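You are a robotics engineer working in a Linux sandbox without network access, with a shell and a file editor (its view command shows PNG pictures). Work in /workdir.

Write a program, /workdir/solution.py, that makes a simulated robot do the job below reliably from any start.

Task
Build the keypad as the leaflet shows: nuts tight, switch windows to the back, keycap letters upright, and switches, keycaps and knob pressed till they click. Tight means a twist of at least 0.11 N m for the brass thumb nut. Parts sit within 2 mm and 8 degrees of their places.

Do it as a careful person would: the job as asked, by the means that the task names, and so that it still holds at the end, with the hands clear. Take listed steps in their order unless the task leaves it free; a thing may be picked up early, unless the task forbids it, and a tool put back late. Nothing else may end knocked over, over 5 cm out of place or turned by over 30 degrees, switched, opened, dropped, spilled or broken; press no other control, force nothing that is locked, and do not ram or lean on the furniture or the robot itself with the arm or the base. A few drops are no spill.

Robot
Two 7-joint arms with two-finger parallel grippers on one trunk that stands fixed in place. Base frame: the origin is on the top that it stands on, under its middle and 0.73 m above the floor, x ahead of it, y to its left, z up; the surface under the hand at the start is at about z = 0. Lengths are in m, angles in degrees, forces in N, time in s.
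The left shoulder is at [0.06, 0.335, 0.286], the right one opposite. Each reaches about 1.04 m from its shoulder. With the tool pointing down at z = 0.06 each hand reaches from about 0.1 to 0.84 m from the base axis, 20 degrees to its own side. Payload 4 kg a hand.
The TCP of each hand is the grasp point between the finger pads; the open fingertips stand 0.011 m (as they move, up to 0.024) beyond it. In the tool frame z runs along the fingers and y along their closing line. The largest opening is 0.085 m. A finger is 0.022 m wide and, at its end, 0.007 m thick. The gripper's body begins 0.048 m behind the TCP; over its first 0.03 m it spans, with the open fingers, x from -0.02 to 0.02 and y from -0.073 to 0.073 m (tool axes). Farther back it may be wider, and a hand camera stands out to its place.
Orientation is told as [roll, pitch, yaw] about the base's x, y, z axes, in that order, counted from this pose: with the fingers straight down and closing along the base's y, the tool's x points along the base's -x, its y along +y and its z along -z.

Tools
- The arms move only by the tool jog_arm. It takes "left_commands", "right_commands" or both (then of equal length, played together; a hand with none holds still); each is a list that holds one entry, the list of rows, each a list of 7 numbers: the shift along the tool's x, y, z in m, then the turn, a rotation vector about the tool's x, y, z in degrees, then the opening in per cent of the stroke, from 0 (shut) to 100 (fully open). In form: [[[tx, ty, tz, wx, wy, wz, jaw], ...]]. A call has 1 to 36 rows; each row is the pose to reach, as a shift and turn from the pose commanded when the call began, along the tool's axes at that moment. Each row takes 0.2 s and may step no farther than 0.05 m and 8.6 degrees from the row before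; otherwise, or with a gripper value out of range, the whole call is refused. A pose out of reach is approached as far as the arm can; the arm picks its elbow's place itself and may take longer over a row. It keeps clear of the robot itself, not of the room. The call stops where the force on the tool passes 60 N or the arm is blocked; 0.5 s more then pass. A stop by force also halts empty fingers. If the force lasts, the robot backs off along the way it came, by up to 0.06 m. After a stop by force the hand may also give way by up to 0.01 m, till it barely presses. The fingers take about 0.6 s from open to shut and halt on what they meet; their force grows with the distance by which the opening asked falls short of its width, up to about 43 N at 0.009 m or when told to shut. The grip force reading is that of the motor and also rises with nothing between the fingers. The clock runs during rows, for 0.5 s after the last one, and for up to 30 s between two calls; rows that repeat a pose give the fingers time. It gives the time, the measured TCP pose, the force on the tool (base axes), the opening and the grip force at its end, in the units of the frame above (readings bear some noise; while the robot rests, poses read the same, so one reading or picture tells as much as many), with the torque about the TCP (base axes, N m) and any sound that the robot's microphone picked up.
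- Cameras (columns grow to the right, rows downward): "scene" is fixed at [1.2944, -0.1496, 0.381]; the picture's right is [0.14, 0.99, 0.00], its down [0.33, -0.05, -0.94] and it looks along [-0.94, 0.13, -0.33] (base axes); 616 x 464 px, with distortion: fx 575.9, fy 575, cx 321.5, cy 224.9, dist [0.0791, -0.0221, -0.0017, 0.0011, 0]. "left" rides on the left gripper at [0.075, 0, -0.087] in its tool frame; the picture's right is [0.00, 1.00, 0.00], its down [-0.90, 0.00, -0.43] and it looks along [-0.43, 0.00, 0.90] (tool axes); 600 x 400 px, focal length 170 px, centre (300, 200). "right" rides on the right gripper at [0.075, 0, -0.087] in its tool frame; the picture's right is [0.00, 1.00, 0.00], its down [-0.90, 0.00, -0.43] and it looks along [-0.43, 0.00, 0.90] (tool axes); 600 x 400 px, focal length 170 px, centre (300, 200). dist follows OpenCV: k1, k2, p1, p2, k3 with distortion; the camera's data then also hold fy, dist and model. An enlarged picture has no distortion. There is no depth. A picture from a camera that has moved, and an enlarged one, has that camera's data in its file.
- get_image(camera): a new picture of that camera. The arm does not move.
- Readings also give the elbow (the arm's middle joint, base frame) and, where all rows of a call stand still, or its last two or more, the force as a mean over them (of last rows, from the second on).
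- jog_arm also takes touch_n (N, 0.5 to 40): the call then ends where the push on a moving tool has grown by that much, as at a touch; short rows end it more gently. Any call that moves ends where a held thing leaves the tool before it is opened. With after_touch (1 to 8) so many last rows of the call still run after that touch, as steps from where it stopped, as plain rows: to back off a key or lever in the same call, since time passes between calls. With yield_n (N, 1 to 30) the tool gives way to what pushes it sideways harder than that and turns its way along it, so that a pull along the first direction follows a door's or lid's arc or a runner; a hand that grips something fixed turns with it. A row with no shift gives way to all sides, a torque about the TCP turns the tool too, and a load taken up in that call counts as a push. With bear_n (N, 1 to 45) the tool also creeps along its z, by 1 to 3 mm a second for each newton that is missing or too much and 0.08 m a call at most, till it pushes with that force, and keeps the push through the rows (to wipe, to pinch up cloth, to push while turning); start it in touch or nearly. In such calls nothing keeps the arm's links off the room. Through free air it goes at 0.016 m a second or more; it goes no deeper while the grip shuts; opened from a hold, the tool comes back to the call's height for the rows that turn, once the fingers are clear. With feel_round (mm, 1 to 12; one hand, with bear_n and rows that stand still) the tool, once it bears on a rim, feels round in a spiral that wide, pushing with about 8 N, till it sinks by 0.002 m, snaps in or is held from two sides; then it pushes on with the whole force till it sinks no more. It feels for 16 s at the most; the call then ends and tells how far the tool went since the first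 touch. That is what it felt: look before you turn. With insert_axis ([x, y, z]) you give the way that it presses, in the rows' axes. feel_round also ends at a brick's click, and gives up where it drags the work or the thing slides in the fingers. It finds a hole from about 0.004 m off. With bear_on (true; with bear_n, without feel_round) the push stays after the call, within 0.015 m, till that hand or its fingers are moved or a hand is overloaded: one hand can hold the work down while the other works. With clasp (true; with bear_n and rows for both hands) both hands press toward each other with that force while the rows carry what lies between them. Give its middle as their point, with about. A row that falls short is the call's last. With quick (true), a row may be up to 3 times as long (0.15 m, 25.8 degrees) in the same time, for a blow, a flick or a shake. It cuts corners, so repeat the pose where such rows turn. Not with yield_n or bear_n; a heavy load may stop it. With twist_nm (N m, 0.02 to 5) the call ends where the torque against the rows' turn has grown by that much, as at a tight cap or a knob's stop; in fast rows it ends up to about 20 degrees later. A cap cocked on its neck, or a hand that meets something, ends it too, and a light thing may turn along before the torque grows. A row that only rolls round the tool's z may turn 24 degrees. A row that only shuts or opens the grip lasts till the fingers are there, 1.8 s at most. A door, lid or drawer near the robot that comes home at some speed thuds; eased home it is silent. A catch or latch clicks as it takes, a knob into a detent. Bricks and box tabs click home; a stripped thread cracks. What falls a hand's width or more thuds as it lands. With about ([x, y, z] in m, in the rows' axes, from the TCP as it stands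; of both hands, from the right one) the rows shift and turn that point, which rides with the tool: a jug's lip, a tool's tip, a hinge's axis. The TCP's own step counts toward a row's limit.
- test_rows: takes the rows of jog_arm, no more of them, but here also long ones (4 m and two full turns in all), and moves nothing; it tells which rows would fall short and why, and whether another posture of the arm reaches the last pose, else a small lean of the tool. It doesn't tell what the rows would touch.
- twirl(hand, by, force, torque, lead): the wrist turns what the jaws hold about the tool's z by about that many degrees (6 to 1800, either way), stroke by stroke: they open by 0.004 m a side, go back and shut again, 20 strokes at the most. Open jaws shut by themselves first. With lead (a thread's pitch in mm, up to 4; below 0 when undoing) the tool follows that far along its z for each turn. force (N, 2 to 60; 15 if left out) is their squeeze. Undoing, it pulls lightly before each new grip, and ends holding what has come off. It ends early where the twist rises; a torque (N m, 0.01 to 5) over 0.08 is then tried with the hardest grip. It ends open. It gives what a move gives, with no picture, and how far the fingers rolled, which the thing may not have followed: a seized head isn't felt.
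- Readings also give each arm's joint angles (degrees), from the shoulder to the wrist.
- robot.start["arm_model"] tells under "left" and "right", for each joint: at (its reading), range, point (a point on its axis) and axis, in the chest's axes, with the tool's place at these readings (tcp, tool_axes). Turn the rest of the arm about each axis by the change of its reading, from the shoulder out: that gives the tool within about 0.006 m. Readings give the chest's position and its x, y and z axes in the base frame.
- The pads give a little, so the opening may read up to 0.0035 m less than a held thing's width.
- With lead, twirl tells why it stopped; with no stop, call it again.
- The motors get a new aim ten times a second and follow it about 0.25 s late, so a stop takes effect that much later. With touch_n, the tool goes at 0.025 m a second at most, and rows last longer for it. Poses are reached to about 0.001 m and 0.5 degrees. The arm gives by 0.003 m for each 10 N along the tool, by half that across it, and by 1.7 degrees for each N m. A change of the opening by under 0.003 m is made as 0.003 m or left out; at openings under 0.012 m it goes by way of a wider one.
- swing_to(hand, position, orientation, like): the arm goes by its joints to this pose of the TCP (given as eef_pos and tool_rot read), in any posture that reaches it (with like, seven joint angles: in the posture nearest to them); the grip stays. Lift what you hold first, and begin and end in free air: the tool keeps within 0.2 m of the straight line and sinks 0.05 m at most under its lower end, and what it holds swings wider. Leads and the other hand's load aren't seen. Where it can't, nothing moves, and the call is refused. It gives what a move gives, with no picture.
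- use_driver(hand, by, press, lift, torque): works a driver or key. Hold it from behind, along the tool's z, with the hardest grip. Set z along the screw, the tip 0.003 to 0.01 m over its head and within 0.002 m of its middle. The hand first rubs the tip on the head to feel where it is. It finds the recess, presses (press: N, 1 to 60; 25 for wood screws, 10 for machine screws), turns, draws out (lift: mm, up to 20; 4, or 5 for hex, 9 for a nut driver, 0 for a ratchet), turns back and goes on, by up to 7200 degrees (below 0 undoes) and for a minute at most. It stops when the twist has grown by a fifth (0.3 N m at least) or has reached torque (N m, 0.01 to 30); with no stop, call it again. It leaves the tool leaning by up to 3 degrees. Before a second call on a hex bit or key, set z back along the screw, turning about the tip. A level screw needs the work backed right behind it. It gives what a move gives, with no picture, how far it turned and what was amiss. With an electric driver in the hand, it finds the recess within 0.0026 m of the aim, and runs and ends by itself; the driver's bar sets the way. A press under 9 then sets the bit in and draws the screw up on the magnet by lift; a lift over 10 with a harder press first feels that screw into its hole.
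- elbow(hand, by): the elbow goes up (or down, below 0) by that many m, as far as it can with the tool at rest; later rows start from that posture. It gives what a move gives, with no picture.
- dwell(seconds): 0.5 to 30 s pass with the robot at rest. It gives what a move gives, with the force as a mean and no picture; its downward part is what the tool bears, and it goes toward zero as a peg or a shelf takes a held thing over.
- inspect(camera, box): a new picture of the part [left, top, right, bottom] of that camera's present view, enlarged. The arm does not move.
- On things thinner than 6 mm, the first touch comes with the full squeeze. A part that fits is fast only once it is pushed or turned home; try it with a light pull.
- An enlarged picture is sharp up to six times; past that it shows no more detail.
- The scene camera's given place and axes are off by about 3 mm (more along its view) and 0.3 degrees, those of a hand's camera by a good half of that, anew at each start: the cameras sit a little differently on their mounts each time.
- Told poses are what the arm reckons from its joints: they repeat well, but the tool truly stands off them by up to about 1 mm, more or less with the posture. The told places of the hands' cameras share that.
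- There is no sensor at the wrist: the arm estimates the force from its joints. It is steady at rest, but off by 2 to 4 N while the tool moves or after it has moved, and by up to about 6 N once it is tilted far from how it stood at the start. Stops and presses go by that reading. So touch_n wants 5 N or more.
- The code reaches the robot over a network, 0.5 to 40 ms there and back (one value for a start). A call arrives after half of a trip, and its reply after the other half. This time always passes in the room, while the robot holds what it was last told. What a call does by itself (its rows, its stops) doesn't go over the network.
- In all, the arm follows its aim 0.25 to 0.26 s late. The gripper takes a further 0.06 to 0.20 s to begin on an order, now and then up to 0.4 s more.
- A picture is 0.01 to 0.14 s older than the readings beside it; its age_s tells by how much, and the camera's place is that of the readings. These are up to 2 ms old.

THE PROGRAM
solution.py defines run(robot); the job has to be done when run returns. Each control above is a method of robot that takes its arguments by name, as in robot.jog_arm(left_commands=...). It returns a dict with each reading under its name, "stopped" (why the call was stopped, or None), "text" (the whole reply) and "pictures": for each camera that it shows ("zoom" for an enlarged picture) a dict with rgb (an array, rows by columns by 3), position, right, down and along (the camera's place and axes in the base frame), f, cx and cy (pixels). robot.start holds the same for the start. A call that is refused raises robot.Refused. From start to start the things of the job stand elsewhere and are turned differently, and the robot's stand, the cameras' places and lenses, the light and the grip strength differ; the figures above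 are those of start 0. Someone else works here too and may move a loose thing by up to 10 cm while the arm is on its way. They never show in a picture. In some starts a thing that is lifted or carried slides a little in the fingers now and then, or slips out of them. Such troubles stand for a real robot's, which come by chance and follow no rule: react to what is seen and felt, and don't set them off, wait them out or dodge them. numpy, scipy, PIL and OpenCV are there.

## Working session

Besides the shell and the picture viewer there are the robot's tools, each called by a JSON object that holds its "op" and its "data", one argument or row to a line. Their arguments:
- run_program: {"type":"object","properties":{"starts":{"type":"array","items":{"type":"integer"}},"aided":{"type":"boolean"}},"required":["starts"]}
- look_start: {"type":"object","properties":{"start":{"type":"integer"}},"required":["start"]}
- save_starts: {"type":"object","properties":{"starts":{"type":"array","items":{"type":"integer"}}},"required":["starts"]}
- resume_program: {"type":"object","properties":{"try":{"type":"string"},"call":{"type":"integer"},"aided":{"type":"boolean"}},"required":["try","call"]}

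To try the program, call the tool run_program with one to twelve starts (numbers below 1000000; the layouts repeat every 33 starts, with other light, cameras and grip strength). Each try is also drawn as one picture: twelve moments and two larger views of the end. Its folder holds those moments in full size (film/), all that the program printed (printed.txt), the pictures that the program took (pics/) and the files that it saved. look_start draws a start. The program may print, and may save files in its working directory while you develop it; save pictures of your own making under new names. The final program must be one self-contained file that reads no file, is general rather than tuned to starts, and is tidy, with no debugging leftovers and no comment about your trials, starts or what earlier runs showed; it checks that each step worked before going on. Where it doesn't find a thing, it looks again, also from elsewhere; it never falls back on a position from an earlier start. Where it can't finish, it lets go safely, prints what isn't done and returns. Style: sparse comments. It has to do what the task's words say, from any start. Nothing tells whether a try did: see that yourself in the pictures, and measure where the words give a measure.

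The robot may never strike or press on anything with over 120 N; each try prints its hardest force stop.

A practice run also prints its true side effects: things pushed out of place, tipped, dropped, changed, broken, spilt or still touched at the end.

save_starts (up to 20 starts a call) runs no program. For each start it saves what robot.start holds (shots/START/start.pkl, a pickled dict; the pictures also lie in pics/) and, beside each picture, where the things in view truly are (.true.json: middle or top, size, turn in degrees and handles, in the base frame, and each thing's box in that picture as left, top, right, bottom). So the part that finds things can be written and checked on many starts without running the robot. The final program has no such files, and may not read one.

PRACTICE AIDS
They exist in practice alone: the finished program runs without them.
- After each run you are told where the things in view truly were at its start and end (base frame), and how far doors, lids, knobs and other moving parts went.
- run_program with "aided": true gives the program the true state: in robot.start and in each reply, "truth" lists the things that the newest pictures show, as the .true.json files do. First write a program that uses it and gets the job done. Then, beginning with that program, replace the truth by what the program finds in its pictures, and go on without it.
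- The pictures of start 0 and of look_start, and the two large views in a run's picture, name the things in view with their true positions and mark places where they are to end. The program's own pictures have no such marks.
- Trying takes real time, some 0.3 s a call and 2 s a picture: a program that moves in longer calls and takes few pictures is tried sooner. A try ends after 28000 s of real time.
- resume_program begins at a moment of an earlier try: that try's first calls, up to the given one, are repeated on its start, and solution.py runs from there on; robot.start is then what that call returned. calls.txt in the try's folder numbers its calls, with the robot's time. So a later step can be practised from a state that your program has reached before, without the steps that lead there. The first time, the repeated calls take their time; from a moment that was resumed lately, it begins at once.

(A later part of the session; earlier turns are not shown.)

```bash
cd /workdir/dev; cat src/20_fit.py src/25_chart.py
```

```text
# ---------------------------------------------------------------- pictures

HUES = {"red": (-32, 12), "yellow": (30, 68), "brass": (22, 62), "wood": (12, 38), "orange": (10, 36),
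        "green": (105, 172), "blue": (195, 236), "purple": (248, 300)}


class View:
    """A picture with the camera's pose (x right, y down, z along)."""

    def __init__(self, picture, mount, white, tool=None, opening=None):
        axes = np.stack([picture[k] for k in ("right", "down", "along")], 1)
        self.told = pose(picture["position"], Rotation.from_matrix(axes).as_matrix())
        self.place = self.told @ mount
        self.f = picture["f"]
        self.centre = np.array([picture["cx"], picture["cy"]]) - 0.5
        self.rgb = cv2.GaussianBlur(np.float32(picture["rgb"]), (0, 0), 0.7) / np.float32(white)
        self.size = np.array(self.rgb.shape[1::-1])
        self.grey = self.rgb.mean(2)
        self.hue, saturation, value = cv2.split(cv2.cvtColor(self.rgb, cv2.COLOR_RGB2HSV))
        self.saturation = saturation * value / (value + 8)
        self.glare = ramp(np.float32(picture["rgb"][..., :2].min(2)), 235, 250)
        self.maps = {}
        self.free = np.ones(self.grey.shape, np.uint8)
        self.tool = tool
        if tool is not None:
            for corners in hand_outline(opening):
                self.cover(apply(tool, corners))

    def project(self, points):
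        q = (np.asarray(points) - self.place[:3, 3]) @ self.place[:3, :3]
        return self.centre + self.f * q[..., :2] / np.maximum(q[..., 2:], 1e-3)

    def ray(self, pixels):
        q = (np.asarray(pixels, float) - self.centre) / self.f
        return unit(np.concatenate([q, np.ones_like(q[..., :1])], -1) @ self.place[:3, :3].T)

    def on_level(self, pixels, z):
        ray = self.ray(pixels)
        return self.place[:3, 3] + ray * (z - self.place[2, 3]) / np.minimum(ray[..., 2:], -1e-3)

    def fill(self, image, points, value):
        hull = cv2.convexHull(np.int32(np.clip(self.project(points), -4000, 4000) * 16))
        cv2.fillConvexPoly(image, hull, value, shift=4)

    def cover(self, points):
        self.fill(self.free, points, 0)

    def sample(self, image, pixels):
        pixels = np.float32(pixels)
        grid = pixels.reshape(-1, pixels.shape[-2], 2)
        return cv2.remap(image, grid, None, cv2.INTER_LINEAR).reshape(pixels.shape[:-1] + image.shape[2:])

    def shows(self, pixels):
        return self.sample(self.free, pixels) > 0

    def paper(self):
        warmth = cv2.GaussianBlur(np.log((self.rgb[..., 0] + 1) / (self.rgb[..., 2] + 1)), (0, 0), 1)
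        return ramp(warmth, 0.02, 0.07) * ramp(warmth, 0.2, 0.15) * ramp(self.grey, 100, 140)

    def likeness(self, paint):
        """Per pixel, a measure that is higher on that paint than beside it."""
        if paint not in self.maps:
            if paint in HUES:
                low, high = HUES[paint]
                inside = (high - low) / 2 - np.abs(wrap(self.hue - (low + high) / 2))
                self.maps[paint] = np.maximum(ramp(inside, -4, 4) * ramp(self.saturation, 0.1, 0.4),
                                              self.glare * (paint == "brass"))
            else:
                self.maps[paint] = np.log(self.grey + 8) * (2.5 if paint == "light" else -1.5)
        return self.maps[paint]


# ---------------------------------------------------------------- fitting shapes to pictures

def outline(shape, T, view, screens=()):
    """Samples of the shape's edges at which the picture should change its paint."""
    eye = apply(inv(T), view.place[:3, 3])
    sight = unit(eye - shape.at)
    hidden_seam = shape.seam & (np.sum(shape.beyond * sight, 1) > 0)
    index = np.flatnonzero((np.sum(shape.facing * sight, 1) > 0) & ~hidden_seam)
    if len(index):
        index = index[view.shows(view.project(apply(T, shape.at[index])))]
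    if not len(index):
        return index, np.zeros((0, 2)), np.zeros(0, int)
    at, sight = shape.at[index], sight[index]
    across = unit(np.cross(shape.along[index], sight))
    across *= np.sign(np.sum(across * shape.outward[index], 1))[:, None]
    reach = norm(eye - at)
    inner, _ = shape.cast(eye, at - 0.02 * MM * shape.outward[index])
    outer, paint = shape.cast(eye, at + across * (2.5 * reach / view.f)[:, None])
    paint[shape.hole[index]] = -1
    keep = (inner > reach - 0.1 * MM) & (paint != shape.paint[index])
    keep &= shape.hole[index] | (outer > reach - 1.5 * MM)
    for other, S in screens:
        to_other = inv(S) @ T
        for side in (-2, 2):
            aim = at + across * (side * reach / view.f)[:, None]
            keep &= other.cast(apply(to_other, eye), apply(to_other, aim))[0] > reach - 1.5 * MM
    pixels = view.project(apply(T, at))
    tangent = unit(view.project(apply(T, at + 0.1 * MM * shape.along[index])) - pixels)
    normal = tangent[:, ::-1] * [1, -1]
    normal *= np.sign(np.sum(normal * (view.project(apply(T, at + 0.1 * MM * across)) - pixels), 1))[:, None]
    return index[keep], normal[keep], paint[keep]


def match_edges(shape, T, view, span, screens=()):
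    """For each visible edge sample: its index, image normal, the edge found and its strength."""
    index, normal, beside = outline(shape, T, view, screens)
    if not len(index):
        return index, normal, normal, np.zeros(0)
    pixels = view.project(apply(T, shape.at[index]))
    steps = np.arange(-span - 2, span + 3)
    line = pixels[:, None] + steps[None, :, None] * normal[:, None]
    lines = [line + k * (normal[:, ::-1] * [1, -1])[:, None] for k in (-1.2, 0, 1.2)]

    def profile(image, rows=slice(None)):
        return sum(view.sample(image, each[rows]) for each in lines) / 3

    rgb = profile(view.rgb)
    slope = norm(rgb[:, 2:] - rgb[:, :-2])
    level = rgb[:, 2:-2].mean(2) + 15
    score = np.minimum(slope[:, 1:-1] / level / 0.08, 1)
    own = shape.paint[index]
    cue = np.where((beside >= 0) & (beside < own), beside, own)
    for paint in np.unique(cue):
        rows = cue == paint
        if PAINTS[paint] == "metal":
            score[rows] = np.tanh(slope[rows, 1:-1] / level[rows] / 0.15)
        elif PAINTS[paint] == "shade":
            score[rows] = 0
        else:
            like = profile(view.likeness(PAINTS[paint]), rows)
            drop = (like[:, :-4] - like[:, 4:]) * np.where(own[rows] == paint, 1, -1)[:, None]
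            score[rows] *= np.tanh(np.maximum(drop, 0) / 0.5)
    free = view.shows(line)
    score *= (slope[:, 1:-1] >= slope[:, :-2]) & (slope[:, 1:-1] > slope[:, 2:]) & free[:, :-4] & free[:, 4:]
    best = np.argmax(score * np.exp(-0.7 * (steps[2:-2] / span) ** 2), 1)
    rows = np.arange(len(index))
    a, b, c = (slope[rows, best + k] for k in range(3))
    offset = best - span + np.clip(0.5 * (c - a) / np.maximum(2 * b - a - c, 1e-6), -0.5, 0.5)
    keep = (cue != PAINTS.index("shade")) & free[:, span] & free[:, span + 4]
    return index[keep], normal[keep], (pixels + offset[:, None] * normal)[keep], score[rows, best][keep]


def edge_terms(shape, T, view, match):
    """Residuals in pixels, their gradients by each point's position, and the points."""
    index, normal, found, _ = match
    points = apply(T, shape.at[index])
    pixels = view.project(points)
    depth = (points - view.place[:3, 3]) @ view.place[:3, 2]
    gradient = np.column_stack([normal * view.f, -np.sum(normal * (pixels - view.centre), 1)]) / depth[:, None]
    return np.sum((pixels - found) * normal, 1), gradient @ view.place[:3, :3].T, points


def fit(shape, guess, views, spread, reach=3 * MM, axes=np.eye(3), screens=(), start=None):
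    """Refines a pose on the pictures' edges; gives it with the share of edges that agree.

    spread is how far the guess may be off along and about the given axes (mm, degrees).
    """
    frame = np.kron(np.eye(2), axes.T) / np.r_[np.array(spread[:3]) * MM, np.radians(spread[3:])][:, None]
    T = guess if start is None else start
    scales = [view.f / norm(view.place[:3, 3] - apply(T, shape.middle)) for view in views]
    for share in (1, 0.7, 0.4, 0.2, 0, 0):
        spans = [int(np.clip(reach * share * scale, 3, 40)) for scale in scales]
        matches = [match_edges(shape, T, view, span, screens) for view, span in zip(views, spans)]
        for sharp in (0.5, 0.25, 0.15):
            middle = apply(T, shape.middle)
            H = frame.T @ frame
            g = H @ np.r_[middle - apply(guess, shape.middle), rotvec(T @ inv(guess))]
            for view, match, span in zip(views, matches, spans):
                residual, gradient, points = edge_terms(shape, T, view, match)
                J = np.hstack([gradient, np.cross(points - middle, gradient)])
                weight = match[3] / (1 + (residual / (span * sharp)) ** 2) ** 2 / span
                H = H + J.T @ (J * weight[:, None])
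                g = g + J.T @ (weight * residual)
            T = nudged(T, -np.linalg.solve(H, g), shape.middle)
    agree = [(np.abs(edge_terms(shape, T, view, match)[0]) < 1.5) & (match[3] > 0.2)
             for view, match in zip(views, matches)]
    agree = np.concatenate(agree)
    return T, agree.sum() / max(len(agree), 25)


class Patch:
    """The paints in a picture around a point, to be compared with those of a shape."""

    def __init__(self, view, point, paint):
        self.view, self.eye, self.paint = view, view.place[:3, 3], paint
        self.grid = np.dstack(np.mgrid[-33:34, -33:34] * 0.8 * MM) @ rot(swing(Z, unit(point - self.eye)))[:, :2].T
        value, coloured = view.rgb.max(2), view.likeness(paint if paint in HUES else "red")
        near = view.project(point + self.grid)
        value = value / np.average(view.sample(value, near) + 1, weights=view.sample(coloured, near) ** 4 + 1e-9)
        dark = ramp(value, 0.65, 0.4)
        self.evidence = (2 * np.dstack([coloured, dark, (1 - coloured) * (1 - dark)]) - 1) * view.free[..., None]
        self.evidence = np.float32(self.evidence)

    def compare(self, shape, T):
        """What is seen around the shape's middle, and what should be seen there."""
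        grid = apply(T, shape.middle) + self.grid
        inner = grid[14:-14, 14:-14]
        paints = shape.cast(apply(inv(T), self.eye), apply(inv(T), inner.reshape(-1, 3)))[1].reshape(inner.shape[:2])
        dark, light = paints == PAINTS.index("dark"), paints == PAINTS.index("light")
        wanted = np.dstack([(paints >= 0) & ~dark & ~light, 2 * dark, 2 * light])
        return self.view.sample(self.evidence, self.view.project(grid)), np.float32(wanted)

    def likeliest(self, shape, guesses, count):
        if self.paint not in HUES:
            return guesses[::2] + guesses[-1:]
        scored = []
        for T in guesses:
            _, score, _, (u, v) = cv2.minMaxLoc(cv2.matchTemplate(*self.compare(shape, T), cv2.TM_CCORR))
            scored.append((score, pose(self.grid[v + 19, u + 19]) @ T))
        return [T for _, T in sorted(scored, key=first)[-count:]]

    def rate(self, shape, T):
        """How much paint the shape accounts for, and what share of the shape is borne out."""
        if self.paint not in HUES:
            return 1, 1
        seen, wanted = self.compare(shape, T)
        votes = seen[14:-14, 14:-14] * wanted
        return votes.sum(), votes.sum() / max(np.abs(votes).sum(), 100)


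def read_letter(part, T, view):
    """A keycap's pose, turned so that its letter is the way up that the picture shows."""
    if part.kind != "keycap" or angle(T[:3, 2], unit((view.place - T)[:3, 3])) > 65:
        return T
    z, ink, paint = part.shape.marks[0]
    image = view.rgb.min(2) if PAINTS[paint] == "light" else -view.rgb.max(2)

    def likeness(S):
        face = view.sample(image, view.project(apply(S, FACE + z * Z)))
        wide = 30 if part.paint == "purple" else 60
        return cv2.matchTemplate(face[67:-67, wide - 8:8 - wide], ink[75:-75, wide:-wide], cv2.TM_CCOEFF_NORMED).max()

    return max((T @ turn(Z, side) for side in part.sides[::1 + (part.paint == "purple")]), key=likeness)
# ---------------------------------------------------------------- the table from above

LEAFLET = placed(shift(y=-0.0965) @ turn(X, 62), bulk(210, (0, 300), (-170, 0)))
WALL = 0.12
BLOCK = bulk(118, 47.5, (0, 14))
REST = joined([bulk((-54, -44), 72, (0, 16)), bulk((44, 54), 72, (0, 16)), bulk(44, 5, (0, 16))])


def framed(x, y):
    """Pattern for an oblong of these half sizes (mm) that stands out along all its sides."""
    pattern = [(0.4, (-x, x), (-y, y))]
    for side, (weight, near, far) in itertools.product((1, -1), ((0.15, -8, -1), (-0.25, 2, 9))):
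        pattern += [(weight, sorted((side * (x + near), side * (x + far))), (-y, y)),
                    (weight, (-x, x), sorted((side * (y + near), side * (y + far))))]
    return pattern


class Spot:
    """Something small that has been seen but not yet told apart."""

    def __init__(self, point, paint, strength):
        self.point, self.paint, self.strength = point, paint, strength


class Chart:
    """Pictures laid onto the table, so that only what lies low agrees between them."""

    CELL = 2.5 * MM

    def __init__(self, views, level, area):
        xs, ys = (np.arange(low, high, self.CELL) for low, high in zip(*area))
        self.points = np.stack(np.broadcast_arrays(xs[:, None], ys, level), -1)
        self.views = [(view, np.float32(view.project(self.points))) for view in views]

    def stack(self, measure, hidden=()):
        """A measure in each picture, sorted; nan where a picture doesn't show the cell."""
        stack = []
        for view, pixels in self.views:
            free = view.free.copy()
            for box in hidden:
                view.fill(free, np.clip(hull(box), (-9, -9, 0), (9, 9, view.place[2, 3] - 0.05)), 0)
            stack.append(np.where(view.sample(free, pixels), view.sample(np.float32(measure(view)), pixels), np.nan))
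        return np.sort(np.stack(stack, -1))

    def layer(self, measure, hidden=()):
        stack = self.stack(measure, hidden)
        count = np.isfinite(stack).sum(-1)
        return np.take_along_axis(stack, np.stack([(count - 1) // 2, count // 2], -1), -1).mean(-1)

    def leaflet(self, hidden):
        """Its foot is a straight edge of paper, behind which the pictures disagree."""
        paper, grey = self.stack(View.paper, hidden), self.stack(lambda view: view.grey + 8, hidden)
        layer = (paper[..., 0] + np.fmax.reduce(paper, -1) + ramp(np.fmax.reduce(grey, -1) / grey[..., 0], 1.25, 1.6)) / 2
        pattern = [(1, (-205, 205), (-91, -82)), (-1, (-205, 205), (-112, -97)),
                   (1, (-190, 190), (-80, 60)), (-1, (-205, 205), (-200, -112))]
        for side in (1, -1):
            pattern += [(0.3, sorted((side * 170, side * 205)), (-91, -78)), (-0.3, sorted((side * 220, side * 260)), (-95, -78))]
        eyes = np.array([view.place[:3, 3] for view, _ in self.views])
        return self.match(layer, pattern, range(-210, 31, 5), lambda back: self.points @ back + WALL > max(eyes @ back))

    def table(self, hidden):
        """The area, cut back to the grey top."""
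        saturation = self.layer(lambda view: view.saturation, hidden)
        area = []
        for axis, (line, inside) in enumerate(((self.points[:, 0, 0], 0.25), (self.points[0, :, 1], 0))):
            beyond = np.sum(saturation > 0.15, 1 - axis) > np.maximum(0.75 * np.isfinite(saturation).sum(1 - axis), 100)
            beyond[[0, -1]] = True
            area.append((line[beyond & (line < inside)].max() + 0.01, line[beyond & (line > inside)].min() - 0.01))
        return np.transpose(area)

    def match(self, layer, pattern, yaws=range(0, 180, 5), allowed=lambda back: True):
        """The best place for a pattern of weighted oblongs, with its score."""
        reach = np.ceil(max(np.hypot(np.abs(x).max(), np.abs(y).max()) for _, x, y in pattern) * MM / self.CELL)
        grid = np.mgrid[-reach:reach + 1, -reach:reach + 1] * self.CELL / MM
        layer = np.float32(np.nan_to_num(layer))

        def at(yaw):
            x, y = np.tensordot(turn(Z, -yaw)[:2, :2], grid, 1)
            boxes = [(weight, (x > xs[0]) & (x < xs[1]) & (y > ys[0]) & (y < ys[1])) for weight, xs, ys in pattern]
            scores = cv2.filter2D(layer, -1, sum(weight * box / box.sum() for weight, box in boxes),
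                                  borderType=cv2.BORDER_CONSTANT) * allowed(turn(Z, yaw)[:3, 1])
            return scores.max(), yaw, scores.argmax()

        rough = max(map(at, yaws))[1]
        score, yaw, cell = max(map(at, rough + np.arange(-3, 4)))
        return flat(*self.points.reshape(-1, 3)[cell, :2], 0, yaw), score

    def spots(self, paint, hidden):
        def blur(layer, size):
            return cv2.GaussianBlur(np.float32(np.nan_to_num(layer)), (0, 0), size * MM / self.CELL)

        if paint == "metal":
            grey = np.log(self.layer(lambda view: view.grey, hidden) + 8)
            cells = np.indices(grey.shape)[::-1].transpose(1, 2, 0)
            inner, outer, far = (np.array([cv2.remap(grey, np.float32(cells + way[:2] / self.CELL), None, cv2.INTER_LINEAR)
                                           for way in circle(size, 0, sides=12)]) for size in (16, 26, 36))
            steps = np.sort(ramp(np.nan_to_num(inner - outer - np.fmax(outer - far, 0)), 0, 0.15), 0)
            plain = blur(self.layer(lambda view: view.saturation), 6) < 0.15
            score = np.pad((blur(steps[2:8].mean(0), 1) * plain)[8:-8, 8:-8], 8)
        else:
            layer = self.layer(lambda view: view.likeness(paint), hidden)
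            score = blur(layer, 4) - 1.5 * blur(layer, 25) / np.maximum(blur(np.isfinite(layer), 25), 0.1)
        peaks = (score > 0.3) & (score == cv2.dilate(score, np.ones((9, 9))))
        spots = [Spot(point, paint, strength) for point, strength in zip(self.points[peaks], score[peaks])]
        return sorted(spots, key=lambda spot: -spot.strength)[:6]
```

```bash
cd /workdir/dev; cat src/30_arm.py src/40_bench.py src/45_survey.py
```

```text
# ---------------------------------------------------------------- the arms

STROKE = 0.085
GIVE = 0.3 * MM
UPPER_ARM, FOREARM, WRIST = 0.4208, 0.3143, 0.3095
CAMERA = shift(0.0757, 0, -0.087) @ turn(Y, -25.5) @ turn(Z, 90)


def spin(axis, radians):
    """Batched rotations about coordinate axis 1 (y) or 2 (z)."""
    K = np.cross(np.eye(3), np.eye(3)[axis])
    radians = np.asarray(radians)[..., None, None]
    return np.eye(3) + np.sin(radians) * K + (1 - np.cos(radians)) * K @ K


def hand_bulk(opening, closed=None):
    """The hand's boxes in the tool frame, over the fingers' way from one opening to another."""
    closed = opening if closed is None else closed
    tip, near, far = fingertip(closed) / MM, closed / 2 / MM, opening / 2 / MM
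    fingers = [bulk(x, (side * near, side * (far + out)), (tip - high, tip - low))
               for side in (1, -1) for x, out, low, high in ((11, 7, 0, 38), (7.5, 13.5, 6.5, 40), (20, 30, 40, 75))]
    return joined(fingers, [bulk(20, 73, (-95, -48), 3), bulk((66, 98), 13, (-116, -82), 4),
                            bulk((-54, 66), 15, (-119, -81), 3), bulk((38, 82), 45, (-170, -133), 5),
                            bulk(0, 0, (-310, -125), 52)])


class Arm:
    def __init__(self, robot, name, readings):
        self.robot, self.name, self.readings = robot, name, readings
        self.side = 1 if name == "left" else -1
        model = robot.start["arm_model"][name]
        chest = pose(readings["chest position"], np.transpose(readings["chest axes"]))
        points, axes = apply(chest, model["point"]), unit(np.array(model["axis"]) @ chest[:3, :3].T)
        self.first, self.limits = np.array(model["at"]), np.array(model["range"])
        self.first_tool = chest @ pose(model["tcp"], Rotation.from_matrix(np.transpose(model["tool_axes"])).as_matrix())
        self.lines = np.stack([np.c_[points, np.ones(7)], np.c_[axes, np.zeros(7)]], 2)
        self.twists = np.zeros((7, 4, 4))
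        self.twists[:, :3, :3] = np.cross(np.eye(3), axes[:, None])
        self.twists[:, :3, 3] = np.cross(points, axes)
        self.shoulder = np.r_[points[0, :2], points[1, 2]]
        self.column = rod(self.shoulder * [1, 1, -0.2], self.shoulder, 56)
        self.links = rod(0.62 * points[1] + 0.38 * points[3], points[3], 62), rod(points[3], points[5], 58)
        self.mount, self.mounts, self.white = np.eye(4), [], np.ones(3)
        self.aim, self.asked = self.tool, STROKE
        self.load = self.hold = None

    @property
    def tool(self):
        R = Rotation.from_euler("xyz", self.read("tool_rot"), degrees=True).as_matrix()
        return pose(self.read("eef_pos"), R) @ DOWN

    @property
    def joints(self):
        return self.read("joint angles")

    @property
    def opening(self):
        return float(self.read("gripper_width"))

    def read(self, what):
        return np.array(self.readings[f"{self.name}_{what}"], float)

    def frames(self, joints):
        """How each link has moved since the start; the last entry is the tool's pose."""
        a = np.radians(joints - self.first)[..., None, None]
        steps = np.eye(4) + np.sin(a) * self.twists + (1 - np.cos(a)) * (self.twists @ self.twists)
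        frames = list(itertools.accumulate(np.moveaxis(steps, -3, 0), np.matmul))
        return np.array(frames + [frames[-1] @ self.first_tool])

    def follow(self, joints, T):
        """The joints after the least motion that brings the tool to a pose nearby."""
        for _ in range(30):
            frames = self.frames(joints)
            error = np.r_[T[:3, 3] - frames[7, :3, 3], rotvec(T @ inv(frames[7]))]
            if norm(error) < 1e-4:
                return joints
            points, axes = np.moveaxis((frames[:7] @ self.lines)[:, :3], 2, 0)
            J = np.c_[np.cross(axes, frames[7, :3, 3] - points), axes].T
            step = np.degrees(J.T @ np.linalg.solve(J @ J.T + 1e-5 * np.eye(6), error))
            joints = joints + step * min(1, 8 / np.abs(step).max())
        return np.full(7, np.nan)

    def leeway(self, joints):
        return np.nan_to_num(np.minimum(joints - self.limits[:, 0], self.limits[:, 1] - joints), nan=-99)

    def postures(self, T):
        """Rough joint angles for tool poses, one set for each swivel of the elbow and bend of the wrist."""
        swivel = np.radians([0, 20, -20, 40, -40] * 2)
        bend = np.repeat([1, -1], 5)
        T = T[..., None, :, :]
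        span = T[..., :3, 3] - WRIST * T[..., :3, 2] - self.shoulder
        with np.errstate(invalid="ignore"):
            q4 = np.arccos((norm(span) ** 2 - UPPER_ARM ** 2 - FOREARM ** 2) / (2 * UPPER_ARM * FOREARM))
        upper = (spin(2, np.arctan2(span[..., 1], span[..., 0])) @ spin(1, np.arccos(unit(span)[..., 2]))
                 @ spin(2, swivel) @ spin(1, -np.arctan2(FOREARM * np.sin(q4), UPPER_ARM + FOREARM * np.cos(q4))))
        wrist = np.swapaxes(upper @ spin(1, q4), -1, -2) @ T[..., :3, :3] @ spin(2, np.pi)

        def angles(R, sign):
            return (np.arctan2(sign * R[..., 1, 2], sign * R[..., 0, 2]), sign * np.arccos(np.clip(R[..., 2, 2], -1, 1)),
                    np.arctan2(sign * R[..., 2, 1], -sign * R[..., 2, 0]))

        joints = np.stack(np.broadcast_arrays(*angles(upper, -np.sign(upper[..., 2, 0])), q4, *angles(wrist, bend)), -1)
        return np.degrees(joints) * [-self.side, 1, self.side, 1, self.side, 1, self.side]

    def reach(self, *poses):
        """The cost of passing through some poses in one posture (inf: it can't), and the joints at the first."""
        joints = np.array([self.postures(T) for T in poses])
        leeway = self.leeway(joints)
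        cost = (np.sum(np.maximum(1 - leeway / [40, 25, 40, 22, 40, 25, 50], 0) ** 2, -1) * 4
                + (joints[..., 2] / 50) ** 2 + (joints[..., 4] / 100) ** 2).max(0)
        cost[(leeway.min((0, -1)) < 4) | ~(np.ptp(joints, axis=0)[..., :6].max(-1) < 50)] = np.inf
        cost[~(np.ptp(joints[..., 6], axis=0) < 150)] = np.inf
        best = cost.argmin(-1)
        return cost.min(-1), np.take_along_axis(joints[0], best[..., None, None], -2)[..., 0, :]

    def bulk(self, joints, hand=None):
        frames = self.frames(joints)
        if hand is None:
            hand = joined(hand_bulk(self.opening), placed(self.hold, self.load.bulk) if self.load else [])
        return joined(placed(frames[2], self.links[0]), placed(frames[4], self.links[1]), placed(frames[7], hand))

    def call(self, control, **arguments):
        reply = getattr(self.robot, control)(**arguments)
        self.readings.update(reply)
        return reply

    def jog(self, poses, **options):
        """Rows count from the pose last commanded, so that pose is kept in aim."""
        steps = [inv(self.aim) @ T for T in poses]
        rows = [[*step[:3, 3], *np.degrees(rotvec(step)), 100 * self.asked / STROKE] for step in steps]
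        reply = self.call("jog_arm", **{f"{self.name}_commands": [np.round(rows, 6).tolist()]}, **options)
        way = self.aim[:3, 2] if "bear_n" in options else unit((poses[-1] - self.aim)[:3, 3])
        self.aim = poses[-1]
        if reply["stopped"] or "bear_n" in options:
            self.aim = pose(way * (way @ (self.tool - self.aim)[:3, 3] + GIVE * options.get("bear_n", 0))) @ self.aim
        off, turned = apart(self.aim, self.tool)
        if off > 2.5 * MM + GIVE * norm(self.read("contact_force")) or turned > 3:
            self.aim = self.tool
        return reply

    def move(self, T, pace=0.02, **options):
        """A straight move; pace is the length of a row."""
        way = inv(self.aim) @ T
        rows = int(np.clip(np.ceil(max(norm(way[:3, 3]) / pace, np.degrees(norm(rotvec(way))) / 6)), 1, 36))
        return self.jog([self.aim @ pose(way[:3, 3] * u, rot(rotvec(way) * u)) for u in np.arange(1, rows + 1) / rows],
                        **options)

    def roll(self, degrees, pace=20, **options):
        rows = int(np.ceil(abs(degrees) / pace))
        return self.jog([self.aim @ turn(Z, degrees * k / rows) for k in range(1, rows + 1)], **options)

    def grip(self, opening):
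        self.asked = min(opening, STROKE)
        return self.jog([self.aim] * 2)

    def swing(self, joints, T=None):
        T = self.frames(joints)[7] if T is None else T
        angles = Rotation.from_matrix((T @ DOWN)[:3, :3]).as_euler("xyz", degrees=True)
        try:
            reply = self.call("swing_to", hand=self.name, position=T[:3, 3].tolist(), orientation=angles.tolist(),
                              like=joints.tolist())
            self.aim = self.tool if reply["stopped"] else T
        except self.robot.Refused:
            way = self.frames(np.linspace(self.joints, joints, int(np.abs(joints - self.joints).max() / 20) + 2))[7]
            for waypoint in [*way[1:-1], T]:
                reply = self.move(waypoint)
                if reply["stopped"]:
                    break
        if reply["stopped"] or apart(self.tool, T)[0] > 0.01:
            raise Trouble(f"the {self.name} arm did not get through")

    def picture(self, zoom=1, centre=(300, 200)):
        half = np.array([300, 200]) / zoom
        centre = np.clip(np.round(centre), half, (600, 400) - half)
        reply = self.robot.inspect(camera=self.name, box=np.r_[centre - half, centre + half].tolist())
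        return View(reply["pictures"]["zoom"], self.mount, self.white, self.tool, self.opening)

    def look(self, point, zoom=6):
        seen = apply(inv(self.tool @ CAMERA), point)
        return self.picture(zoom, (300, 200) + 170 * seen[:2] / max(seen[2], MM))

    def balance(self, point):
        """Takes the table around a point for a middle grey."""
        self.white = self.white * np.median(self.look(point, 3.5).rgb, axis=(0, 1)) / 128

    def calibrate(self):
        """Finds the camera's seat from where it sees the open finger pads."""
        view = self.look(apply(self.tool, -5 * MM * Z), 3)
        view.free[:], view.place = 1, view.told
        pads, agreement = fit(pads_shape(STROKE + 0.1 * MM), self.tool, [view], (4, 4, 4, 0.2, 0.2, 0.2), 6 * MM)
        self.mounts.append((agreement, inv(view.told) @ self.tool @ inv(pads) @ view.told))
        best = max(agreement for agreement, _ in self.mounts)
        good = np.array([mount for agreement, mount in self.mounts if agreement > best - 0.1])
        self.mount = pose(np.median(good[:, :3, 3], 0), Rotation.from_matrix(good[:, :3, :3]).mean().as_matrix())
# ---------------------------------------------------------------- getting about

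TABLE = bulk(3000, 3000, (-200, 0))
POST = joined([bulk(20, 20, (-40, 15), 32), bulk(0, 0, (0, 70), 45), bulk((-95, 76), 26, (85, 107), 6),
               bulk(0, 0, (0, 1500), 32)])


class Bench:
    """The arms, what is known to stand around them, and the ways in between."""

    def __init__(self, robot):
        self.robot = robot
        readings = dict(robot.start)
        self.arms = [Arm(robot, name, readings) for name in HANDS]
        self.parts = kit()
        self.base = self.parts[0]
        self.fixtures = {"robot": joined(POST, *[arm.column for arm in self.arms])}
        self.area = np.array([(-0.1, -0.72), (1.05, 0.72)])
        self.spots = []

    def other(self, arm):
        return self.arms[arm is self.arms[0]]

    def obstacles(self, without=None):
        parts = [placed(part.at, part.bulk) for part in self.parts if part.at is not None and part is not without]
        spots = [placed(pose(spot.point), bulk(6, 6, 6, 7)) for spot in self.spots]
        return joined(TABLE, *self.fixtures.values(), *parts, *spots)

    def route(self, arm, goal, obstacles):
        """Joint waypoints to the goal and the room that they sweep, or None."""
        def raised(joints, height):
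            T = arm.frames(joints)[7]
            lift, outward = max(height - T[2, 3], 0), (T[:3, 3] - arm.shoulder) * [1, 1, 0]
            return arm.follow(joints, pose(lift * (Z - unit(outward) * (norm(outward) - 0.4))) @ T)

        def sweep(i, j):
            path = np.linspace(nodes[i], nodes[j], int(lengths[i, j] / 4))
            tcp = arm.frames(path)[7, :, :3, 3]
            if (norm(tcp - np.linspace(tcp[0], tcp[-1], len(tcp))).max() > 0.17
                    or tcp[:, 2].min() < tcp[[0, -1], 2].min() - 0.035):
                return None
            swept = arm.bulk(path)
            return swept if clearance(swept, obstacles) > (first_gap if i == 0 else 0.008) - 0.002 else None

        start = arm.joints
        first_gap = clearance(arm.bulk(start), obstacles, 0.008)
        nodes = [raised(joints, height) for height in (0.1, 0.17, 0.26, 0.36) for joints in (start, (start + goal) / 2, goal)]
        nodes += [np.array([bearing, 8, 0, 98, 0, 74, joints[6]]) for bearing in (0, 30) for joints in (start, goal)]
        nodes = np.array([start, goal] + [joints for joints in nodes if arm.leeway(joints).min() > 3])
        lengths = np.abs(nodes[:, None] - nodes).max(2) + norm(nodes[:, None, :4] - nodes[:, :4]) / 2 + 20
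        checked = {}
        while True:
            before = dijkstra(lengths, indices=0, return_predecessors=True)[1]
            if before[1] < 0:
                return None
            chain = [1]
            while chain[0]:
                chain.insert(0, before[chain[0]])
            legs = list(zip(chain, chain[1:]))
            for leg in legs:
                if leg not in checked:
                    checked[leg] = sweep(*leg)
                if checked[leg] is None:
                    lengths[leg] = np.inf
                    break
            else:
                return nodes[chain[1:]], joined(*[checked[leg] for leg in legs])

    def park(self, arm, room):
        """Takes an arm up and out of the given room."""
        other = self.other(arm)
        obstacles = joined(self.obstacles(), other.bulk(other.joints))
        options = []
        for (lean, elbow, wrist), bearing in itertools.product(
                ((8, 98, 74), (0, 85, 60), (-20, 100, 50), (28, 45, 102)), (-25, 0, -60, -90, 25)):
            joints = np.array([bearing, lean, 0, elbow, 0, wrist, np.clip(arm.joints[6], -90, 90)])
            gap = clearance(arm.bulk(joints), room, 0.1)
            if gap > 0 and clearance(arm.bulk(joints), obstacles, 0.02) >= 0.02:
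                options.append((np.abs(joints - arm.joints).max() / 4000 - gap, joints))
        for _, joints in sorted(options, key=first):
            way = self.route(arm, joints, obstacles)
            if way:
                return self.drive(arm, way[0])
        raise Trouble(f"the {arm.name} arm can't make way")

    def drive(self, arm, waypoints, T=None):
        for k, joints in enumerate(waypoints, 1):
            arm.swing(joints, T if k == len(waypoints) else None)

    def travel(self, arm, T, joints):
        """Brings the tool to a pose in free air, in about the given posture."""
        goal = arm.follow(joints, T)
        way = arm.leeway(goal).min() > 1 and self.route(arm, goal, self.obstacles())
        if not way:
            raise Trouble(f"the {arm.name} arm has no free way")
        other, room = self.other(arm), joined(way[1], placed(shift(z=-0.06), arm.bulk(goal)))
        if clearance(other.bulk(other.joints), room, 0.04) < 0.04:
            self.park(other, room)
        self.drive(arm, way[0], T)

    def vantage(self, point, distance, arms=None, avoid=()):
        """Takes a hand to where its camera faces a point, if it can from a new side; gives that arm."""
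        options = []
        for arm in arms or self.arms:
            across = unit(np.cross(point - arm.shoulder, Z))
            for lean, farther in itertools.product((0, 20, 40, 55, -20), (0, 0.06, 0.14)):
                T = np.array([pose(point) @ turn(across, lean) @ turn(Z, yaw) @ DOWN @ shift(z=0.1 - distance - farther)
                              for yaw in range(0, 360, 30)])
                cost, joints = arm.reach(T)
                cost += np.abs(joints - arm.joints).max(1) / 60 + abs(lean) / 12 + farther * 35
                for eye in avoid:
                    cost += 8 * np.exp(-(norm((T @ CAMERA)[:, :3, 3] - eye) / 0.08) ** 2)
                options += [(c, arm, t, q) for c, t, q in zip(cost, T, joints) if c < np.inf]
        obstacles = self.obstacles()
        for _, arm, T, joints in sorted(options, key=first):
            if clearance(arm.bulk(joints), obstacles, 0.015) >= 0.015:
                self.travel(arm, T, joints)
                return arm
        raise Trouble("no hand can look there")
# ---------------------------------------------------------------- finding things

STATIONS = [((34, 0, 0, 95, 0, 85, 146), (45, 45)), ((22.5, 18, 0, 75, 0, 87, 67.5), (90,))]


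class Finder(Bench):
    def survey(self):
        """Looks the table over from high up."""
        arms, views = sorted(self.arms, key=lambda arm: arm.side * arm.tool[1, 3]), []
        fresh = "leaflet" not in self.fixtures
        for arm in arms if fresh else ():
            arm.move(shift(z=0.36 - arm.aim[2, 3]) @ arm.aim, 0.03)
        for joints, rolls in STATIONS:
            for arm in arms:
                self.travel(arm, arm.frames(np.array(joints))[7], np.array(joints))
                arm.grip(STROKE)
            for arm, roll in itertools.product(arms, (0, *rolls)):
                if roll:
                    arm.roll(-arm.side * roll)
                if not arm.mounts:
                    arm.balance((0.25, 0, 0))
                if fresh:
                    arm.calibrate()
                views += [arm.picture(2, (column, 105)) for column in (150, 450)]
        if fresh:
            self.find_room(views)
        self.read_chart(views, self.area)

    def find_room(self, views):
        leaflet, score = Chart(views, 0.006, self.area).leaflet(self.fixtures["robot"])
        if score < 1.2:
            raise Trouble("the leaflet is not to be seen")
        wall = turn(Z, 90 * round(heading(leaflet) / 90))
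        wall = wall @ shift(y=max(wall[:3, 1] @ leaflet[:3, 3] + WALL, self.arms[0].shoulder[1] + 0.09))
        self.fixtures.update(leaflet=placed(leaflet, LEAFLET, 3 * MM), wall=placed(wall, bulk(3000, (0, 500), (0, 2000))))
        before = np.sort(apply(wall, [(-9, -9, 0), (9, 0, 0)])[:, :2], 0)
        self.area = Chart(views, 0, np.clip(self.area, *before)).table(self.tall())

    def tall(self):
        return joined(placed(np.eye(4), self.fixtures["robot"], -2 * MM), self.fixtures["leaflet"])

    def read_chart(self, views, area):
        """Places the large things that are not yet known, and lists anew the small ones in the area."""
        chart, tall = Chart(views, 0.013, area), self.tall()
        grey = chart.layer(lambda view: view.grey, tall)
        shade = grey / (cv2.medianBlur(np.uint8(np.nan_to_num(np.clip(grey, 0, 255), nan=128)), 121) + 1.0)
        dark = ramp(shade, 1, 0.35) * (chart.layer(lambda view: view.saturation) < 0.3)
        if "block" not in self.fixtures:
            block, score = chart.match(dark, framed(118, 47.5))
            self.fixtures["block"] = placed(block, BLOCK if score > 0.3 else [])
            bars = [(1 / 3, *(np.c_[box[:2, 3] - box[3, :2], box[:2, 3] + box[3, :2]] / MM)) for box in REST]
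            rest, score = chart.match(chart.layer(lambda view: view.likeness("wood"), tall), bars)
            self.fixtures["rest"] = placed(rest, REST if score > 0.35 else [])
        dark[covered(chart.points, self.fixtures["block"], 4 * MM)] = 0
        layers = dark, chart.layer(lambda view: view.likeness("green"), tall), ramp(shade, 1.05, 1.25)
        for part, layer, least in zip(self.parts, layers, (0.22, 0.4, 0.4)):
            if part.at is None:
                T, score = chart.match(layer, framed(*part.shape.half[:2] / MM))
                if score > least:
                    T = fit(part.shape, self.put_down(part, T), views, (9, 9, 9, 15, 6, 6), 15 * MM, T[:3, :3])[0]
                    part.at, part.views = self.refine(part, T, views)[0], []
        self.spots = [spot for spot in self.spots if not np.all((spot.point[:2] > area[0]) & (spot.point[:2] < area[1]))]
        low = Chart(views, 0.008, area)
        for paint in (*KEYS, "metal"):
            alike = {"red": ["dark"], "yellow": ["dark", "brass"], "metal": PAINTS}.get(paint, []) + [paint]
            hidden = [placed(part.at, part.bulk) for part in self.parts if part.at is not None and part.paint in alike]
            hidden = joined(tall, placed(np.eye(4), joined(self.fixtures["rest"] if "dark" in alike else [], *hidden), 3 * MM))
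            self.spots += (chart if paint == "metal" else low).spots(paint, hidden)

    def levels(self, part, T, reach):
        """Heights of the things that the part may be lying on."""
        under = joined(self.fixtures["block"], self.fixtures["rest"],
                       *[placed(p.at, p.bulk[0]) for p in self.parts[:3] if p.at is not None and part.small])
        return [0] + [box[2, 3] + box[3, 2] for box in under if covered(apply(T, part.shape.middle), [box], reach)]

    def put_down(self, part, T):
        return shift(z=max(self.levels(part, T, 0.045 * (part.kind == "plate"))) - part.foot(T)) @ T

    def refine(self, part, T, views):
        """Fits a loose part freely, then as lying squarely if that suits the pictures as well."""
        screens = [(p.shape, p.at) for p in self.parts if p is not part and p.at is not None and p.views
                   and norm(p.middle - T[:3, 3]) < p.shape.half[0] + part.shape.half[0] + 0.02]
        T, agreement = fit(part.shape, T, views, (6, 6, 8, 15, 15, 10), screens=screens)
        tip = min((swing(T[:3, :3] @ rest[2, :3], Z) for rest in part.rests), key=norm)
        square = nudged(T, np.r_[0, 0, 0, tip], part.shape.middle)
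        drop = min((level - part.foot(square) for level in self.levels(part, T, part.shape.half[0])), key=abs)
        if np.degrees(norm(tip)) < (12 if part.small else 2.5) and -6 * MM < drop < 12 * MM:
            tight = (4, 4, 0.1, 0.03, 0.03, 5)
            sight = unit((views[-1].place - T)[:3, 3])
            square, as_square = fit(part.shape, pose(drop * sight / sight[2]) @ square, views, tight, MM, screens=screens)
            if as_square > agreement - 0.15:
                return square, as_square
        return T, agreement

    def identify(self, candidates, point, view):
        """Which of the small parts lies near the point, and how; None if none does."""
        def rated(part, T):
            T, agreement = self.refine(part, T, [view])
            area, share = patches[part].rate(part.shape, T)
            return area * agreement, min(agreement, share), part, T

        patches, found = {part: Patch(view, point, part.paint) for part in candidates}, []
        for upright in (True, False):
            for part in candidates:
                level = max(self.levels(part, pose(point), 0))
                leaning = [part.lying(tilt, side) for tilt in (40, 70) for side in part.sides]
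                guesses = [flat(*point[:2], level, yaw) @ rest for rest in (part.rests[:1] if upright else leaning + part.rests[1:])
                           for yaw in range(0, 1 if len(part.twins) > 1 and abs(rest[2, 2]) > 0.99 else 360, 18)]
                found += [rated(part, T) for T in patches[part].likeliest(part.shape, guesses, 2 if upright else 8)]
            *_, part, T = max(found, key=first)
            turned = [read_letter(part, T, view)] if part.kind == "keycap" else [T @ turn(Z, side) for side in part.sides]
            _, quality, part, T = max((rated(part, T) for T in turned), key=first)
            if quality > (0.7 if upright else 0.56):
                return part, T
        return None
```

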